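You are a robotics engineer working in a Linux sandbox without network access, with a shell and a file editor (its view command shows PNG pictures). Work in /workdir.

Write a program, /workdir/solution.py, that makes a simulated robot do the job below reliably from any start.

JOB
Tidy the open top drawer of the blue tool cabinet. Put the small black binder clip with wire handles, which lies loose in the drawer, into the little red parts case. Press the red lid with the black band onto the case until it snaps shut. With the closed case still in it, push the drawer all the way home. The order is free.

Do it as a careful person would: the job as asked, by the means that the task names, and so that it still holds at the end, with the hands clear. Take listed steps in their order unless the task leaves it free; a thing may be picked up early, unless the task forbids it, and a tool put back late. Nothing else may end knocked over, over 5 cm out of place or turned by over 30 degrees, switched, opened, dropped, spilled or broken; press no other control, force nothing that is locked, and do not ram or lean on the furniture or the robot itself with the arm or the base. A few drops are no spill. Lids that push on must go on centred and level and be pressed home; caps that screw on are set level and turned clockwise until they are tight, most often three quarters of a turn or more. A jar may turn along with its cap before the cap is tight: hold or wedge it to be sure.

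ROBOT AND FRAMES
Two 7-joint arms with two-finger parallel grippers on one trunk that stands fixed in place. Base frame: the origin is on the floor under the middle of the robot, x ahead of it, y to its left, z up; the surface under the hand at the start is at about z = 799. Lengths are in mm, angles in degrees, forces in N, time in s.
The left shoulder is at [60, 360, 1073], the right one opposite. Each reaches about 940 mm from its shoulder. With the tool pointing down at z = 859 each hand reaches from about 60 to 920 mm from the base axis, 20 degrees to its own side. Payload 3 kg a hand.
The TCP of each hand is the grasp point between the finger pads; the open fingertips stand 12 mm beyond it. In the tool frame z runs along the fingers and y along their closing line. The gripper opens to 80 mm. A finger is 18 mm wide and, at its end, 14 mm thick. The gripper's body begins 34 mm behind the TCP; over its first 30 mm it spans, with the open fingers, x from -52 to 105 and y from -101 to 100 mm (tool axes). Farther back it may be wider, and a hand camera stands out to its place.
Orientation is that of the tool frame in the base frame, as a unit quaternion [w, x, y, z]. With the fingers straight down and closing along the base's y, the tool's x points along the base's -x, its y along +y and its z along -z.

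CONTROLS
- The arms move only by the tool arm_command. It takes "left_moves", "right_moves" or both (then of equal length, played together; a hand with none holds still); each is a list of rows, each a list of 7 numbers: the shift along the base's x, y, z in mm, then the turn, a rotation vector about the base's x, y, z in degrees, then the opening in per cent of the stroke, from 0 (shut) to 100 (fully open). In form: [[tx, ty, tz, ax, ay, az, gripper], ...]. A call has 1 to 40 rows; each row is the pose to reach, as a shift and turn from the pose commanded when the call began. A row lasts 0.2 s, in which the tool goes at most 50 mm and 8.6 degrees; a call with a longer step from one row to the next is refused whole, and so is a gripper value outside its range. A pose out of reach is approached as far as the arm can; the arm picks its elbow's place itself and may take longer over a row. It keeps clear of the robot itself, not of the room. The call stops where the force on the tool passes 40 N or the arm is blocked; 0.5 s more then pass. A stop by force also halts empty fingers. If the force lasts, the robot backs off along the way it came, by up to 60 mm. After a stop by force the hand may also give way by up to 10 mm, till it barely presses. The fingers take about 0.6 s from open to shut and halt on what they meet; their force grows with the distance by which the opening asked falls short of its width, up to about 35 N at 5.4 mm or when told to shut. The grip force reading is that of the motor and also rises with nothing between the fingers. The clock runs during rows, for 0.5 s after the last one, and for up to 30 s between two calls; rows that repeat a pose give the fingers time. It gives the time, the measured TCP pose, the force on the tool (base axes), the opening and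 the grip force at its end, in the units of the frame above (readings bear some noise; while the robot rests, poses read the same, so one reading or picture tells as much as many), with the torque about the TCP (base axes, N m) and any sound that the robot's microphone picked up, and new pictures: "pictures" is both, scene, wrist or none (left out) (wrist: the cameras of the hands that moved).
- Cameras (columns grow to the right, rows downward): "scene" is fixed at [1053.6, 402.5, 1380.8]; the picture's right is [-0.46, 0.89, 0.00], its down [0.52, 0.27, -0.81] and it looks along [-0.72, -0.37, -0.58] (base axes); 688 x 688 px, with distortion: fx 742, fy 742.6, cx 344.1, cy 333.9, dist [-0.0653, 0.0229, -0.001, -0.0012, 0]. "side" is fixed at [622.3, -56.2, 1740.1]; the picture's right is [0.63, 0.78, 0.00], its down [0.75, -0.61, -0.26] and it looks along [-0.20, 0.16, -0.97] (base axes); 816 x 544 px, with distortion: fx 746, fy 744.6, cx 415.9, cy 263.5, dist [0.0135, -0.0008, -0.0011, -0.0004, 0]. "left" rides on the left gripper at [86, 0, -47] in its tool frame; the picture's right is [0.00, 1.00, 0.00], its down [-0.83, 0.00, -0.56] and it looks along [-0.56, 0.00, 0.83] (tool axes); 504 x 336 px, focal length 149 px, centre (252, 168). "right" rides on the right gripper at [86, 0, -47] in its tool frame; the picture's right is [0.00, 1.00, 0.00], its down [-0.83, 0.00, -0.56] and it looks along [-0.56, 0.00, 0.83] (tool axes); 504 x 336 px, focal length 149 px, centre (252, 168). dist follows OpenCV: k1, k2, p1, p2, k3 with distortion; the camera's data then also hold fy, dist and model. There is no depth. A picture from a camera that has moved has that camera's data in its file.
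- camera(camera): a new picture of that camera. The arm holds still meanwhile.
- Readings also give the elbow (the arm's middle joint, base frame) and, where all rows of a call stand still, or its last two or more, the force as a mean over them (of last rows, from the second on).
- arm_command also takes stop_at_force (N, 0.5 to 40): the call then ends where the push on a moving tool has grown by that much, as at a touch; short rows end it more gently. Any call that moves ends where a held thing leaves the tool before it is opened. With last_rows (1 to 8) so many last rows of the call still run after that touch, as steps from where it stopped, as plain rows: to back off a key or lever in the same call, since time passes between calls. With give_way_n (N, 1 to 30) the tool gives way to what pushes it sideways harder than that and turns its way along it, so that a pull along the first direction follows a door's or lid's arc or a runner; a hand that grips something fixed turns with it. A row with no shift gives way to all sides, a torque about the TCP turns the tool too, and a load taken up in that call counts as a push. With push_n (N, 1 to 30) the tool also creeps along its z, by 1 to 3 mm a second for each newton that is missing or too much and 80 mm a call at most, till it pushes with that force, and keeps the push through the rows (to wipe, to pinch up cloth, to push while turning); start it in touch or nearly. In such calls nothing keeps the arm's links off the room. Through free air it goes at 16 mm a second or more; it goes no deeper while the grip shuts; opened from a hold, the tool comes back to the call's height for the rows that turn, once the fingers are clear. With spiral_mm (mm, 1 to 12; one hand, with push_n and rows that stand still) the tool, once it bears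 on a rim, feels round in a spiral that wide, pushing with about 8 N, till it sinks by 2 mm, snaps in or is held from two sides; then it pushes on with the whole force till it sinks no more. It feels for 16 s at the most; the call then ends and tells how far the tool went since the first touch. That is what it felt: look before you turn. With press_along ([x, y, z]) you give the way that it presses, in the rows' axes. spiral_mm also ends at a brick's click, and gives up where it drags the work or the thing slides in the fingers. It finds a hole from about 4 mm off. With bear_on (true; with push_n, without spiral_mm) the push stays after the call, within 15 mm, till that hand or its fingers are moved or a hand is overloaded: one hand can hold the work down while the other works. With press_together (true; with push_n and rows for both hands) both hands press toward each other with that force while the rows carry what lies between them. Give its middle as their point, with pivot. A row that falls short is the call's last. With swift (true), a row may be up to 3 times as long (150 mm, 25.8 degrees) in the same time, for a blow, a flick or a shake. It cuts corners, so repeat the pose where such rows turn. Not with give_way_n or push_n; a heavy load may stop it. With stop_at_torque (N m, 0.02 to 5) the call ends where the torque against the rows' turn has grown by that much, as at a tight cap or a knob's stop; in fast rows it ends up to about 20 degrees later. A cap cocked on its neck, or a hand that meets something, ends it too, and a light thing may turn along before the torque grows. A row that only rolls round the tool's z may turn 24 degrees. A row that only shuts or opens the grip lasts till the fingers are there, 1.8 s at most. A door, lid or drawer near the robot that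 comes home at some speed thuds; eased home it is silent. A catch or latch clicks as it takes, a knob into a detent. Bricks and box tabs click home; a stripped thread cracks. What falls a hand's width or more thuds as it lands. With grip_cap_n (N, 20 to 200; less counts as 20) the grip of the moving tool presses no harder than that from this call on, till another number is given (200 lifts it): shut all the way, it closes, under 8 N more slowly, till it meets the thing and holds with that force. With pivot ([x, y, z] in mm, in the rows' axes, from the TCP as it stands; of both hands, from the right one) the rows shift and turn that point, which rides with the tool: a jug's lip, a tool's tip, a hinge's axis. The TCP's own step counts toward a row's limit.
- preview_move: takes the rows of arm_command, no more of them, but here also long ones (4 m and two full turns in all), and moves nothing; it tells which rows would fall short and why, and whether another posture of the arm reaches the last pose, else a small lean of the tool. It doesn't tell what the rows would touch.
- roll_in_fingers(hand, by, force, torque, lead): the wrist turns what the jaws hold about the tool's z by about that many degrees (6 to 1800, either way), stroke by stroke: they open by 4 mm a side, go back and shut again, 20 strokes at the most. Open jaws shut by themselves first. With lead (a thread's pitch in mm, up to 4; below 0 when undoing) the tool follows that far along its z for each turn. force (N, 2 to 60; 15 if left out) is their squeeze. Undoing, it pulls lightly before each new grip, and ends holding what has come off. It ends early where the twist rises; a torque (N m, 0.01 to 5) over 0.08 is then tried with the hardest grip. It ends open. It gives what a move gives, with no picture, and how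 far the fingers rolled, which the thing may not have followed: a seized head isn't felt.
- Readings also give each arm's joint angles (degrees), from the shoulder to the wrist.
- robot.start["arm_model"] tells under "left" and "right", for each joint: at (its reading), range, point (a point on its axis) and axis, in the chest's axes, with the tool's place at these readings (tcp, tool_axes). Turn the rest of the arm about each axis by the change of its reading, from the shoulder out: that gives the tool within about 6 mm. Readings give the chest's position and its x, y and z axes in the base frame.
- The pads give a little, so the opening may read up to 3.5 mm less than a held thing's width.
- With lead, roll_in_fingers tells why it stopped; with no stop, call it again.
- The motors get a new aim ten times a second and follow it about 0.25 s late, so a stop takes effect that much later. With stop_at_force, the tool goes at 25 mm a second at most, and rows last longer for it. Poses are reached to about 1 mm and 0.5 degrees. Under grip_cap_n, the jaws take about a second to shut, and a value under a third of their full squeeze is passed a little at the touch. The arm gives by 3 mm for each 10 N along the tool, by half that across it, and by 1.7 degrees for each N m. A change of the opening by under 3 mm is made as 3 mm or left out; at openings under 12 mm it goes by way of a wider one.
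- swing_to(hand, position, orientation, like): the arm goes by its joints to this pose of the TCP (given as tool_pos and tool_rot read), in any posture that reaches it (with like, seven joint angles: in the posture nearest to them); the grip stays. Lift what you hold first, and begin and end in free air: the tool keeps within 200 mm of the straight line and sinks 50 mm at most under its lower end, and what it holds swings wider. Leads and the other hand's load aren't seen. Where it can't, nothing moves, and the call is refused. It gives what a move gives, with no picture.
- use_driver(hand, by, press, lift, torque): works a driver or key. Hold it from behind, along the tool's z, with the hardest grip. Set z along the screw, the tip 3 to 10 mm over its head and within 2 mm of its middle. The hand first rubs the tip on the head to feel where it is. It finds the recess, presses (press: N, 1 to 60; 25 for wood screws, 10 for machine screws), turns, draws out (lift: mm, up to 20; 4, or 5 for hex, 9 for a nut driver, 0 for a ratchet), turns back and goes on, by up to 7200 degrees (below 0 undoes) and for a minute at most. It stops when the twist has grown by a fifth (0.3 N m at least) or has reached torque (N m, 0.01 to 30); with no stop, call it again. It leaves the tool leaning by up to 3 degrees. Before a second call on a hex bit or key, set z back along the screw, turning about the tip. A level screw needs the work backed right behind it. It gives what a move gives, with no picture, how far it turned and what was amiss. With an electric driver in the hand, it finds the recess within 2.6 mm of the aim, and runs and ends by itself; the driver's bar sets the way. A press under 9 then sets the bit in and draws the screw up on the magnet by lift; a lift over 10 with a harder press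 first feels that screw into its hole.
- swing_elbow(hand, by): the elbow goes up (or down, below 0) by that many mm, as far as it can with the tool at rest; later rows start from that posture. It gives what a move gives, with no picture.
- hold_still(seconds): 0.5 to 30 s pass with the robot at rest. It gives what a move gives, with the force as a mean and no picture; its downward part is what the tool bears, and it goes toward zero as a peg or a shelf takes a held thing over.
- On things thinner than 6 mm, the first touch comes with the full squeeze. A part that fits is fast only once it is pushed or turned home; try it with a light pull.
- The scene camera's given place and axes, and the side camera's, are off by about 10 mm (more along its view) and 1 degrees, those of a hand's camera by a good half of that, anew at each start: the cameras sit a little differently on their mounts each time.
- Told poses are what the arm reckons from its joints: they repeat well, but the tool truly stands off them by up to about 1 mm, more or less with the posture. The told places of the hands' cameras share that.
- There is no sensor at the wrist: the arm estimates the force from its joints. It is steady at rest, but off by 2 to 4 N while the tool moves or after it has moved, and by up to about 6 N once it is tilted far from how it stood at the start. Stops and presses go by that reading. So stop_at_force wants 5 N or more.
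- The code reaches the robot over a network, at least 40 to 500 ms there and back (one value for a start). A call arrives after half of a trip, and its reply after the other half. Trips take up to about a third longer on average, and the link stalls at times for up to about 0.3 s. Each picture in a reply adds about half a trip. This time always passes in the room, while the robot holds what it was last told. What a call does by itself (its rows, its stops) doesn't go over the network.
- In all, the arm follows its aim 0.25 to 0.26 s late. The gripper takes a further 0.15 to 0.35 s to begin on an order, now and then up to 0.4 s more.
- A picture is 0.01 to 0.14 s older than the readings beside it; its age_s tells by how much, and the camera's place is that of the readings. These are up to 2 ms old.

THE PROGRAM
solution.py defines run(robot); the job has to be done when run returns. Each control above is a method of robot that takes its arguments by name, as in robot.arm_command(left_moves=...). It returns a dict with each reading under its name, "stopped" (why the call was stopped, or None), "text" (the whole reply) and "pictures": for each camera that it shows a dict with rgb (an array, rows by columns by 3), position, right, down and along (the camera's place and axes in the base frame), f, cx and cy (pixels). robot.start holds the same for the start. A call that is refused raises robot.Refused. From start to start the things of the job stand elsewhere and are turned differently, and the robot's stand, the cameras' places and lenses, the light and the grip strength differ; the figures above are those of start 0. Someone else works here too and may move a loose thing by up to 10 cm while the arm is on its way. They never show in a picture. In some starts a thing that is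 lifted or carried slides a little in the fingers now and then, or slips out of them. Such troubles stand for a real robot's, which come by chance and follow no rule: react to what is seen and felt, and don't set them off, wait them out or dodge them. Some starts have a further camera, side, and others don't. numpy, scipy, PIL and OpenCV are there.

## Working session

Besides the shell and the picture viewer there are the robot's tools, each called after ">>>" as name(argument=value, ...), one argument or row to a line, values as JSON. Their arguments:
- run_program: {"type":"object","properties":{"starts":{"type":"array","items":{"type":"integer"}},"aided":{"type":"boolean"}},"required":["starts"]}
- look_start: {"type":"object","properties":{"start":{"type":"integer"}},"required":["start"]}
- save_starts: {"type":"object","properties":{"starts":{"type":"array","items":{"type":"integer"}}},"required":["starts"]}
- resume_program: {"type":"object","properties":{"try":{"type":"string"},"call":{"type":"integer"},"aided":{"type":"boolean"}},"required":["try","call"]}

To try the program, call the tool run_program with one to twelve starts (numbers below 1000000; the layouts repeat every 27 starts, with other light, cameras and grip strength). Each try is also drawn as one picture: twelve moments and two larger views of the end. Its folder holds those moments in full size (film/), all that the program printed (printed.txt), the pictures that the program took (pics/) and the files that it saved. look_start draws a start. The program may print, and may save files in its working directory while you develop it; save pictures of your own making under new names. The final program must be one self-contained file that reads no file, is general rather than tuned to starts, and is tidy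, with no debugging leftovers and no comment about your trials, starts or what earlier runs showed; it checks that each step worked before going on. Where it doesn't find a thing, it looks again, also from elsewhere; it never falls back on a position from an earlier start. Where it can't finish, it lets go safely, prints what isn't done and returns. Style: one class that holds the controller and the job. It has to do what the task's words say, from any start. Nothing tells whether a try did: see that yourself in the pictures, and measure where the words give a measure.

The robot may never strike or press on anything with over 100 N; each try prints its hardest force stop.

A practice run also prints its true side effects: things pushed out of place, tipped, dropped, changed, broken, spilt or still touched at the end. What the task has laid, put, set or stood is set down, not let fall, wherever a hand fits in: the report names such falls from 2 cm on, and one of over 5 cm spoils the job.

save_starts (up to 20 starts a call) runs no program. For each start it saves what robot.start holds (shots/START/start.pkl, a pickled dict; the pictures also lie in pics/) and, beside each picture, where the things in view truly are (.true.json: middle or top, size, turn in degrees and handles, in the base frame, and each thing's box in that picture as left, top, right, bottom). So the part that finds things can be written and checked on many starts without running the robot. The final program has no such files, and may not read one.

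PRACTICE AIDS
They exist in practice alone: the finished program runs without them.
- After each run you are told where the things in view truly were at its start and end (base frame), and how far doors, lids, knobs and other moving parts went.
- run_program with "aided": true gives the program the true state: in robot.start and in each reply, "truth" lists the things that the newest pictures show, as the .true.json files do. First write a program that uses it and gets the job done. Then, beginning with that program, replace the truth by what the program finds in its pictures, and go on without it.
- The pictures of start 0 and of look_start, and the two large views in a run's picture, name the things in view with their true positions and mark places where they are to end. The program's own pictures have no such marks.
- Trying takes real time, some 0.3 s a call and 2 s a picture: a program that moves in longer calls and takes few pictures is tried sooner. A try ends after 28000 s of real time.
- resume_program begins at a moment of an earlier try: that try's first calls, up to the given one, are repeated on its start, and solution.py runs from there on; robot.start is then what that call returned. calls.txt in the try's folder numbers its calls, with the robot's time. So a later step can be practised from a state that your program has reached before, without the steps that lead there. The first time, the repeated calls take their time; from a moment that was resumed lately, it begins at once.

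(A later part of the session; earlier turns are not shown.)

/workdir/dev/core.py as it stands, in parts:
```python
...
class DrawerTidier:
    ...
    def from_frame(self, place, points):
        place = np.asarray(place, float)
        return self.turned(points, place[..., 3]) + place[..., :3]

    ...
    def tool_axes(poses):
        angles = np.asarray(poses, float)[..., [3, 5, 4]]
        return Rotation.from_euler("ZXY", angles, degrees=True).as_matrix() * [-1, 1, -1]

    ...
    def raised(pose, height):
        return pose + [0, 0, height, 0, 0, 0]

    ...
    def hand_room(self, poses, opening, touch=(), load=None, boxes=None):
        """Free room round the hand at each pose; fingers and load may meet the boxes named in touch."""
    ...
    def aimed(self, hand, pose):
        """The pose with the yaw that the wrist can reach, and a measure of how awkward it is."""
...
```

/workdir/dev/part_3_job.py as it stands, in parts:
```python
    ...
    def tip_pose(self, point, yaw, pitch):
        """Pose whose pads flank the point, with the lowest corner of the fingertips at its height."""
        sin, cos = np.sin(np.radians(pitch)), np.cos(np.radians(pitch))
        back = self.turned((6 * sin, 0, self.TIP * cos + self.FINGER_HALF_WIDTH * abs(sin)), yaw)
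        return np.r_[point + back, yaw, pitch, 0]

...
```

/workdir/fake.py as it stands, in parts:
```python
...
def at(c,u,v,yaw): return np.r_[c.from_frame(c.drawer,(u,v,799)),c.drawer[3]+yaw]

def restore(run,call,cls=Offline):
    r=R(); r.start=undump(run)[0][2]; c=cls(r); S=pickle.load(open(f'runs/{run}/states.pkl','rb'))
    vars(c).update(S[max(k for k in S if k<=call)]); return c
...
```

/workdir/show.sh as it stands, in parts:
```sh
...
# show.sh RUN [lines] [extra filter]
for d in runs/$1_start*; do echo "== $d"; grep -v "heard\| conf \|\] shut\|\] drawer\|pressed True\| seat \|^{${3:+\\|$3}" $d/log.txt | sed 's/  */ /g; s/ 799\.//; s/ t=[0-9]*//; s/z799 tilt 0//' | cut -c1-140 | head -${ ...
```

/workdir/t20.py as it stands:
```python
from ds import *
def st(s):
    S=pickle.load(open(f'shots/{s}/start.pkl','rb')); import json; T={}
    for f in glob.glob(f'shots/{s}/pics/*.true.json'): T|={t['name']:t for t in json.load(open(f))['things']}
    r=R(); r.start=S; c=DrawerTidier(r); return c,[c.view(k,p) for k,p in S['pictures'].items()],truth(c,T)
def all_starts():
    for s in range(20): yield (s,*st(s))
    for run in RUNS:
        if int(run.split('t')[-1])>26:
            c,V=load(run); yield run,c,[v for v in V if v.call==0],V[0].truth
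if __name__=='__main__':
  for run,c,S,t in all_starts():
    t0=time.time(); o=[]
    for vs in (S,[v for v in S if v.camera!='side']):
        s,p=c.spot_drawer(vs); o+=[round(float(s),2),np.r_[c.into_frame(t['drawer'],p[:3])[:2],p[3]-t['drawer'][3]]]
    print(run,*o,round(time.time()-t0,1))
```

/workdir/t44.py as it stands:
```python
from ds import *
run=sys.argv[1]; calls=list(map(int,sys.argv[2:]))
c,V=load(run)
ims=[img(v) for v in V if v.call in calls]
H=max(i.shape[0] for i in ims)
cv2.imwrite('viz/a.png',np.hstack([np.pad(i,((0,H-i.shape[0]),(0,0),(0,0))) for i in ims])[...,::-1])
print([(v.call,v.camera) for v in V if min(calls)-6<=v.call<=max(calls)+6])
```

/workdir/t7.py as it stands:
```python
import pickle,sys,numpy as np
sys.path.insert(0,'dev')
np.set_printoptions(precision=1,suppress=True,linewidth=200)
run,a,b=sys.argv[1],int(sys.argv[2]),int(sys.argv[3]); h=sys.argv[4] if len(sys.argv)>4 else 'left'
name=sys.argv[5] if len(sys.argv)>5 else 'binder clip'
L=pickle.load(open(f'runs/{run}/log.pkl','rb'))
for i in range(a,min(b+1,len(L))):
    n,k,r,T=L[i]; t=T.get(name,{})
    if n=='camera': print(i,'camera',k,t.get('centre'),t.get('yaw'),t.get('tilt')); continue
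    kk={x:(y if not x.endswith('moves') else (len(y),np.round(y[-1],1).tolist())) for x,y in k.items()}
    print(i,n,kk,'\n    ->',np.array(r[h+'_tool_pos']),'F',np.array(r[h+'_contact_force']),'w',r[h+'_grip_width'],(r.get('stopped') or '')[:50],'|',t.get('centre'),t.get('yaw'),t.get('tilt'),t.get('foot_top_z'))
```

```bash
cd /workdir; grep -v "heard" runs/036_start88/log.txt | sed 's/  */ /g; s/ t=[0-9]*//' | cut -c1-150; for s in 82 83 84 87 92; do echo == $s; grep -B2 -A1 "Setback" runs/036_start$s/log.txt | sed 's/  */ /g'| cut -c1-130; done; grep -c "EARLY\|pressed False" runs/036*/log.txt | grep -v ":0"; for d in runs/036*; do ls $d/pics | grep -c 000_side.png; done | tr '\n' ' '
```

```text
[0] drawer [ 529.2 -108.7 0. 44.7] 308
[27] found lid [ 131.3 -150.1 89.9] 0.86 err [0 0 0] z799 tilt 0
[32] found case [235.7 214. 60.6] 1.01 err [ 0 -1 1] z799 tilt 0
[40] found clip [ 33.1 260.1 44. ] lying 0.49 z799 err [ 0 -1 0] z799 tilt 0
[40] surveyed [ 529. -107.7 0. 45.1] 312 13 home [236.2 214.2 799. 59.9]
[48] OPEN WIDER True 350 369.6
[48] drag clip [ 33.1 260.1 44. ] left [ 38.6 192.5 829.6 -180. -24. 0. ] open 80.0 by [ 99.6 -83.6 0. ]
[50] conf clip ['0.49', '0.38', '0.43'] err [1 0 0] z799 tilt 0
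[52] conf clip ['0.43', '0.24', '0.25'] err [1 0 0] z799 tilt 0
[73] found clip [ 25.2 267.6 42. ] lying 0.42 0.31 0.19 z799 err [-1 0 -2] z799 tilt 0
Setback: no hand can get at the clip
[84] found clip [ 25. 267.4 44. ] lying 0.40 0.26 0.25 z799 err [-1 0 0] z799 tilt 0
Setback: no hand can get at the clip
[96] found clip [ 25.1 266.9 44. ] lying 0.42 0.23 0.16 z799 err [ 0 -1 0] z799 tilt 0
Setback: no hand can get at the clip
[107] found clip [ 25.4 268.8 44. ] lying 0.42 0.25 0.16 z799 err [-2 1 0] z799 tilt 0
Setback: no hand can get at the clip
[118] found clip [ 25.1 268.1 46. ] lying 0.42 0.23 0.17 z799 err [-1 0 2] z799 tilt 0
Setback: no hand can get at the clip
Not done: putting the clip into the case, snapping the lid shut, leaving the shut case in its place, pushing the drawer home
== 82
[77 t=159] drag clip [ 79.5 157. 174. ] right [ 78. 143.1 817. 165. 0. 0. ] open 0.0 by [ 65. -112.6 0. ]
[79 t=167] DOUBT clip ['0.44', '0.07', '0.62'] err [-54 29 0] z799 tilt 0
Setback: the clip is no longer where it was
[95 t=206] found clip [155.3 178.8 174. ] lying 0.45 z799 err [ 1 -1 0] z799 tilt 0
== 83
[69 t=139] conf lid 0.80 err [ 1 -1 0] z799 tilt 0
 [72] !! stopped in row 4 (right hand): the held thing left the tool; the commanded pose is now the measured one
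Setback: the right hand was stopped: stopped in row 4 (right hand): the held thing left the tool; the commanded pose is now the me
[79 t=150] found lid [ 135.5 -150.2 85.4] 0.91 err [ 1 -1 -1] z799 tilt 0
== 84
[42 t=98] drag clip [ 52.6 3.4 -50. ] left [ 63.3 12.4 817. 180. 0. 0. ] open 0.0 by [ 35. -60.6 0. ]
[44 t=104] DOUBT clip ['0.50', '0.07', '0.48'] err [-8 63 2] z799 tilt 0
Setback: the clip is no longer where it was
[58 t=133] found clip [ 60.5 -60. -50. ] lying 0.52 z799 err [0 0 2] z799 tilt 0
== 87
[41 t=97] pick clip left [185.9 16. 814. -88. 0. 0. ] w 32
[43 t=102] DOUBT clip ['0.50', '0.07', '0.52'] err [ 40 -40 -1] z799 tilt 0
Setback: the clip is no longer where it was
[56 t=132] found clip [ 186.5 54. -180. ] lying 0.55 z799 err [ 0 0 -3] z799 tilt 0
== 92
[59 t=123] conf lid 0.82 err [0 0 0] z799 tilt 0
 [63] !! stopped in row 1 (left hand): the held thing left the tool; the commanded pose is now the measured one
Setback: the left hand was stopped: stopped in row 1 (left hand): the held thing left the tool; the commanded pose is now the meas
[69 t=133] found lid [ 130.7 -151.5 93.1] 0.90 err [0 0 0] z799 tilt 0
1 1 1 1 1 1 1 1 1 1 1 1 
```

```bash
cd /workdir; python3 t7.py 036_start88 52 62 left | cut -c1-210; python3 t44.py 036_start88 52 68; grep -h "drag clip\|pinch\|found clip" runs/*_start7/log.txt runs/*_start34/log.txt runs/026_start61/log.txt runs/025_start61/log.txt 2>/dev/null | sed 's/  */ /g; s/ t=[0-9]*//' | cut -c1-130
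```

```text
52 camera {'camera': 'left'} [340.0, 72.0, 807.0] 89.0 0
53 arm_command {'left_moves': (1, [0.0, 0.0, -17.2, 0.0, 0.0, 0.0, 100.0]), 'stop_at_force': 8} 
    -> [393.   28.8 841.7] F [-0.4 -0.2 -0.1] w 79.7  | [340.0, 72.0, 807.0] 89.0 0 [799.0, 816.0]
54 arm_command {'left_moves': (9, [0.0, 0.0, -17.0, 0.0, 0.0, 0.0, 100.0]), 'stop_at_force': 5} 
    -> [393.1  29.  830.2] F [-1.2 -0.6  0.5] w 79.7 stopped in row 9 (left hand): the force on the too | [340.0, 72.0, 807.0] 89.0 0 [799.0, 816.0]
55 arm_command {'left_moves': (7, [0.0, 0.0, 0.0, 0.0, 0.0, 0.0, 100.0]), 'push_n': 6, 'press_along': [0, 0, -1]} 
    -> [393.2  28.5 829.7] F [-1.7 -0.6  6.3] w 79.7  | [340.0, 71.0, 807.0] 89.0 0 [799.0, 815.0]
56 arm_command {'left_moves': (5, [21.6, 1.9, 0.0, 0.0, 0.0, 0.0, 100.0]), 'push_n': 6, 'press_along': [0, 0, -1]} 
    -> [414.7  30.1 826.1] F [-1.5 -0.8 -0.1] w 79.7  | [331.0, 72.0, 808.0] 89.0 2 [799.0, 817.0]
57 arm_command {'left_moves': (5, [21.6, 1.9, 0.0, 0.0, 0.0, 0.0, 100.0]), 'push_n': 6, 'press_along': [0, 0, -1]} 
    -> [435.7  32.1 816.1] F [-1.4  0.4  0. ] w 79.7  | [331.0, 72.0, 807.0] 89.0 0 [799.0, 816.0]
58 arm_command {'left_moves': (1, [0.0, 0.0, 10.0, 0.0, 0.0, 0.0, 100.0])} 
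    -> [436.   32.6 825.5] F [-0.7 -0.4 -1.2] w 79.7  | [331.0, 72.0, 807.0] 89.0 0 [799.0, 816.0]
59 arm_command {'left_moves': (4, [0.0, 0.0, 55.0, 0.0, 0.0, 0.0, 100.0])} 
    -> [435.6  32.3 880.3] F [-0.5 -0.8 -0.9] w 79.7  | [331.0, 72.0, 807.0] 89.0 0 [799.0, 816.0]
60 camera {'camera': 'scene'} [331.0, 72.0, 807.0] 89.0 0
61 camera {'camera': 'left'} [331.0, 72.0, 807.0] 89.0 0
62 camera {'camera': 'side'} [331.0, 72.0, 807.0] 89.0 0
[(46, 'scene'), (47, 'left'), (48, 'side'), (50, 'left'), (52, 'left'), (60, 'scene'), (61, 'left'), (62, 'side'), (65, 'left'), (69, 'left'), (73, 'left'), (74, 'scene')]
[40] drag clip [ 33. 260.9 799. 44. ] left [ 41.1 190.5 829.8 0. 45. 0. ] open 80.0 by [ 35. -60.6 0. ]
[49] found clip [ 68.4 218.5 36. ] standing
[49] pinch clip [ 68.4 218.5 799. 36. ] left [ 71.5 215.5 829.9 -44. 42. 0. ] open 60.0 by [ 50. -86.6 0. ]
[59] found clip [ 16.7 274.4 -103. ] standing
[62] found clip [ 16.7 274.4 -103. ] standing
[65] found clip [ 16.7 274.4 -103. ] standing
[68] found clip [ 16.7 274.4 -103. ] standing
[71] found clip [ 16.7 274.4 -103. ] standing
[74] found clip [ 16.7 274.4 -103. ] standing
[77] found clip [ 16.7 274.4 -103. ] standing
[80] found clip [ 16.7 274.4 -103. ] standing
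[83] found clip [ 16.7 274.4 -103. ] standing
[86] found clip [ 16.7 274.4 -103. ] standing
[89] found clip [ 16.7 274.4 -103. ] standing
[92] found clip [ 16.7 274.4 -103. ] standing
[36] found clip [ 33. 260.9 44. ] lying
[39] found clip [ 33. 260.9 44. ] lying
[42] found clip [ 33. 260.9 44. ] lying
[45] found clip [ 33. 260.9 44. ] lying
[48] found clip [ 33. 260.9 44. ] lying
[51] found clip [ 33. 260.9 44. ] lying
[54] found clip [ 33. 260.9 44. ] lying
[57] found clip [ 33. 260.9 44. ] lying
[60] found clip [ 33. 260.9 44. ] lying
[63] found clip [ 33. 260.9 44. ] lying
[66] found clip [ 33. 260.9 44. ] lying
[69] found clip [ 33. 260.9 44. ] lying
[72] found clip [ 33. 260.9 44. ] lying
[75] found clip [ 33. 260.9 44. ] lying
[78] found clip [ 33. 260.9 44. ] lying
[81] found clip [ 33. 260.9 44. ] lying
[84] found clip [ 33. 260.9 44. ] lying
[87] found clip [ 33. 260.9 44. ] lying
[90] found clip [ 33. 260.9 44. ] lying
[93] found clip [ 33. 260.9 44. ] lying
[96] found clip [ 33. 260.9 44. ] lying
[99] found clip [ 33. 260.9 44. ] lying
[102] found clip [ 33. 260.9 44. ] lying
[105] found clip [ 33. 260.9 44. ] lying
[40] drag clip [ 33. 260.9 799. 44. ] left [ 41.1 190.5 829.8 0. 45. 0. ] open 80.0 by [ 35. -60.6 0. ]
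[49] found clip [ 35.8 253.9 44. ] lying
[49] drag clip [ 35.8 253.9 799. 44. ] left [ 48.5 183.6 828.9 -165. -15. 0. ] open 80.0 by [ 99.6 -83.6 0. ]
[60] found clip [ 39.4 250.3 45. ] lying
[60] drag clip [ 39.4 250.3 799. 45. ] left [ 52.5 180.1 828.9 -165. -15. 0. ] open 80.0 by [ 99.6 -83.6 0. ]
[69] found clip [ 39.4 250.3 45. ] lying
[69] drag clip [ 39.4 250.3 799. 45. ] left [ 37.7 195.9 824.8 -15. 45. 0. ] open 80.0 by [ 53.6 -45. 0. ]
[78] found clip [ 47.8 241.8 47. ] lying
[78] drag clip [ 47.8 241.8 799. 47. ] left [ 80.1 192.9 822. -150. 0. 0. ] open 80.0 by [ 65. -112.6 0. ]
[89] found clip [113.6 130.8 41. ] lying
[104] found clip [ 195.6 200.1 -207. ] side
[122] found clip [ 202.7 106.8 -219. ] lying
[139] found clip [ 194.2 200.1 -209. ] lying
[151] pinch clip [ 194.2 200.1 799. -209. ] left [199.5 197. 812.5 -49. 0. 0. ] open 80.0 by [-20. -34.6 0. ]
[156] found clip [ 111.5 200.8 -209. ] lying
[172] pinch clip [ 111.5 200.8 799. -209. ] right [103.3 185.9 812.5 51. 0. 0. ] open 40.0 by [ 12.2 -68.9 0. ]
[177] found clip [ 194.2 200.1 -209. ] lying
[189] pinch clip [ 194.2 200.1 799. -209. ] left [ 199.5 197. 812.5 -229. 0. 0. ] open 80.0 by [-20. -34.6 0. ]
[199] found clip [ 112.2 200.1 -209. ] lying
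[215] pinch clip [ 112.2 200.1 799. -209. ] left [ 104. 185.2 812.5 -129. 0. 0. ] open 40.0 by [ 12.2 -68.9 0. ]
[223] found clip [ 195.6 200.1 -209. ] lying
[235] pinch clip [ 195.6 200.1 799. -209. ] left [ 195.4 201.5 814.4 -219. -15. 0. ] open 80.0 by [-20. -34.6 0. ]
[240] found clip [ 112.9 199.4 -210. ] lying
[256] pinch clip [ 112.9 199.4 799. -210. ] right [104.4 184.7 812.5 50. 0. 0. ] open 40.0 by [ 12.2 -68.9 0. ]
[261] found clip [ 193.5 200.8 -212. ] lying
[39] found clip [ 34.5 262. 44. ] lying 0.46 0.26 0.14 err [1 2 0] z799 tilt 0
[41] drag clip [ 34.5 262. 44. ] left [ 42.6 191.6 829.8 -0. 45. 0. ] open 80.0 by [ 17.4 -98.5 0. ]
[63] found clip [ 30.4 249.3 44. ] lying 0.37 0.24 0.12 err [ 1 -2 1] z799 tilt 0
[63] drag clip [ 30.4 249.3 44. ] left [ 43.5 196.6 829.8 -15. 45. 0. ] open 80.0 by [ 22.6 -128. 0. ]
[86] found clip [ 33.8 238.5 36. ] lying 0.35 0.19 0.12 err [ 1 1 -2] z799 tilt 0
[86] drag clip [ 33.8 238.5 36. ] left [ 62.3 187.6 823. -165. 0. 0. ] open 80.0 by [ 65. -112.6 0. ]
[105] found clip [ 42.8 227. 28. ] lying 0.41 0.17 0.19 err [ 2 0 -3] z799 tilt 0
[105] drag clip [ 42.8 227. 28. ] left [ 70.3 173.9 823. -165. 0. 0. ] open 80.0 by [ 65. -112.6 0. ]
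[123] found clip [ 44.6 225.2 28. ] lying 0.41 0.17 0.17 err [ 1 0 -1] z799 tilt 0
[123] drag clip [ 44.6 225.2 28. ] left [ 62.4 169.2 822. -165. 0. 0. ] open 80.0 by [ 65. -112.6 0. ]
[142] found clip [109.6 115.6 24. ] lying 0.52 0.21 0.20 err [ 0 1 -1] z799 tilt 0
[39] found clip [ 31.7 259.4 44. ] lying 0.45 err [1 0 0] z799 tilt 0
[47] drag clip [ 31.7 259.4 44. ] left [ 37.2 191.7 829.6 -180. -24. 0. ] open 80.0 by [ 99.6 -83.6 0. ]
[66] found clip [ 34.2 257.6 44. ] lying 0.45 0.25 0.14 err [ 0 0 -1] z799 tilt 0
[66] drag clip [ 34.2 257.6 44. ] left [ 39.6 189.9 829.6 -180. -24. 0. ] open 80.0 by [ 99.6 -83.6 0. ]
[89] found clip [ 35. 256.2 44. ] lying 0.46 0.28 0.18 err [ 1 1 -2] z799 tilt 0
[89] drag clip [ 35. 256.2 44. ] left [ 42.1 188.5 829.9 -180. -30. 0. ] open 80.0 by [ 99.6 -83.6 0. ]
[115] found clip [ 35.9 253.2 46. ] lying 0.48 0.26 0.14 err [ 0 1 -1] z799 tilt 0
[115] drag clip [ 35.9 253.2 46. ] left [ 40. 192.2 825.9 180. -30. 0. ] open 80.0 by [ 99.6 -83.6 0. ]
[132] found clip [ 48.2 242.2 50. ] lying 0.48 0.24 0.14 err [ 2 1 -1] z799 tilt 0
[132] drag clip [ 48.2 242.2 50. ] left [ 69.6 189.1 822. -165. 0. 0. ] open 80.0 by [ 99.6 -83.6 0. ]
[150] found clip [ 56.3 232.5 54. ] lying 0.51 0.26 0.19 err [ 2 -1 2] z799 tilt 0
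[150] drag clip [ 56.3 232.5 54. ] left [ 40.1 188.6 821.6 165. -24. 0. ] open 80.0 by [ 99.6 -83.6 0. ]
[171] found clip [156.2 155. 62. ] lying 0.54 0.25 0.14 err [0 1 0] z799 tilt 0
[171] pinch0 clip [156.2 155. 62. ] right [139.5 163.9 812.5 -28. 0. 0. ] open 40.0 by [ 30.6 -25.7 0. ]
[195] found clip [186.6 128.8 62. ] lying 0.57 0.24 0.18 err [1 0 1] z799 tilt 0
[0] drag clip [ 55.3 238. 44. ] left [ 21.6 188.7 853.9 0. 30. 0. ] open 80.0 by [61.8 4.3 0. ]
[20] found clip [ 55.9 237.8 -144. ] standing 0.31 0.42 0.21 err [ 0 0 175] z797 tilt 97
[20] drag clip [ 55.9 237.8 -144. ] left [ 22.2 193. 853.9 0. 30. 0. ] open 80.0 by [61.8 -4.3 0. ]
[45] found clip [ 63.8 231.3 -152. ] standing 0.34 0.43 0.18 err [ -5 3 179] z797 tilt 97
[45] drag clip [ 63.8 231.3 -152. ] right [109.2 268.9 852.9 -90. 15. 0. ] open 80.0 by [ 3.2 -61.9 0. ]
[70] found clip [ 66.6 227.2 28. ] standing 0.23 0.46 0.19 err [ 0 2 -1] z797 tilt 97
[70] drag clip [ 66.6 227.2 28. ] right [ 98.4 262.4 853. -75. 58. 0. ] open 80.0 by [ 29.1 -54.7 0. ]
[92] found clip [ 87.5 190.3 -148. ] lying 0.51 0.19 0.12 err [ 1 -1 -180] z786 tilt 166
[39] found clip [ 31.8 259.5 46. ] lying 0.56 err [ 2 -1 2] z799 tilt 0
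[47] drag clip [ 31.8 259.5 46. ] left [ 38. 192.2 829.6 -180. -24. 0. ] open 80.0 by [ 99.6 -83.6 0. ]
[74] found clip [ 55.3 238. 44. ] standing 0.29 0.45 0.22 err [-1 0 3] z797 tilt 97
```

View /workdir/viz/a.png

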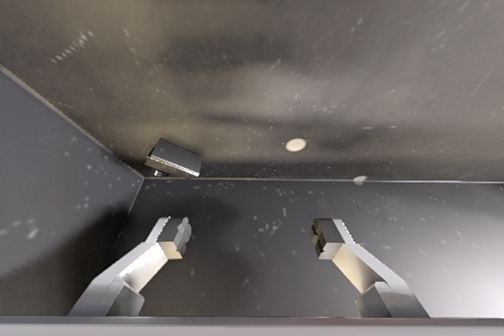

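```bash
cd /workdir; cat > t61.py <<'E'
from fake import *
c=restore('036_start88',48); print(c.face,[ (h,a.parked) for h,a in c.arms.items()])
c.things.pop('case')
for pl in ((33,260,44),(25,267,44)):
    place=at(c,*pl); c.things['clip']=place; print('clip',pl)
    # pinch across the spine, deepest anchor with room
    for pitch in (30,44,58,68,75,-30,-44):
        best=None
        for y in range(-30,-8):
            for skew in (-20,-10,0,10,20):
              for flip in (90,270):
                p=c.tip_pose(c.from_frame(place,(0,y,1.5)),place[3]+flip+skew,pitch); r=c.hand_room(p,50,('clip','floor'))[0]
                if r>=2: best=(y,skew,flip,round(r,1),p)
        if best:
            pl_=c.best([SimpleNamespace(pose=c.raised(best[4],0),opening=50,cost=0)],touch=('clip','floor'),rise=30) if best[3]>=4 else None
            print('  pinch pitch',pitch,best[:4],[round(c.aimed(h,best[4])[1]) if np.isfinite(c.aimed(h,best[4])[1]) else None for h in c.HANDS])
# farthest v of an open finger's outer face, for tips near the front wall
for m in (4,2):
  for u in (6,12,20,30,40):
    best=(0,)
    for yaw,pitch,side in product(list(range(-30,31,5))+list(range(150,211,5)),(0,15,30,44,58,68,-15,-24,-30),(1,-1)):
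        V=np.arange(225,275.); P=np.array([np.r_[c.from_frame(c.drawer,(u,v,801)),c.drawer[3]+yaw,pitch,0] for v in V])
        P[:,:3]-=c.tool_axes(P[0])@(-9*np.sign(pitch),side*47,12); ok=c.hand_room(P,80,('clip','floor'))>=m
        if ok.any(): best=max(best,(V[ok].max(),yaw,pitch))
    print('margin',m,'u',u,'tip centre v',best)
E
python3 t61.py
```

```text
350.0534445468385 [('left', False), ('right', True)]
clip (33, 260, 44)
clip (25, 267, 44)
margin 4 u 6 tip centre v (0,)
margin 4 u 12 tip centre v (0,)
margin 4 u 20 tip centre v (0,)
margin 4 u 30 tip centre v (240.0, 180, -30)
margin 4 u 40 tip centre v (242.0, 170, -30)
margin 2 u 6 tip centre v (0,)
margin 2 u 12 tip centre v (0,)
margin 2 u 20 tip centre v (225.0, 195, -30)
margin 2 u 30 tip centre v (242.0, 180, -30)
margin 2 u 40 tip centre v (244.0, 170, -30)
```

```bash
cd /workdir && ls && ls dev && wc -l dev/*.py
```

```text
build.py
dev
dev_bak1
dev_bak2
dev_bak3
drop_stub.py
ds.py
e1.py
e2.py
e3.py
e4.py
ed.py
fake.py
grain.pkl
he3.npy
mont.py
mounts.pkl
moves.pkl
o1.txt
o2.txt
o36.txt
o57.pkl
o60a.txt
pics
res.sh
runs
shots
show.sh
solution.py
start0
stub.py
summ.py
t1.py
t10.py
t11.py
t12.py
t13.py
t14.py
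t2.py
t20.py
t21.py
t22.py
t23.py
t24.py
t25.py
t26.py
t27.py
t28.py
t29.py
t3.py
t30.py
t31.py
t32.py
t33.py
t34.py
t35.py
t36.py
t37.py
t38.py
t39.py
t4.py
t40.py
t41.py
t42.py
t43.py
t44.py
t45.py
t46.py
t47.py
t48.py
t49.py
t5.py
t50.py
t51.py
t52.py
t53.py
t54.py
t55.py
t56.py
t57.py
t58.py
t59.py
t6.py
t60.py
t61.py
t7.py
t8.py
t9.py
viz
__pycache__
aided.py
base.py
cam.py
core.py
exp_drag.py
exp_drop.py
part_0_head.py
part_1_robot.py
part_2_pictures.py
part_2_see.py
part_3_job.py
   102 dev/aided.py
    28 dev/base.py
    32 dev/cam.py
  1771 dev/core.py
    46 dev/exp_drag.py
    18 dev/exp_drop.py
   191 dev/part_0_head.py
   293 dev/part_1_robot.py
   352 dev/part_2_pictures.py
   250 dev/part_2_see.py
   685 dev/part_3_job.py
  3768 total
```

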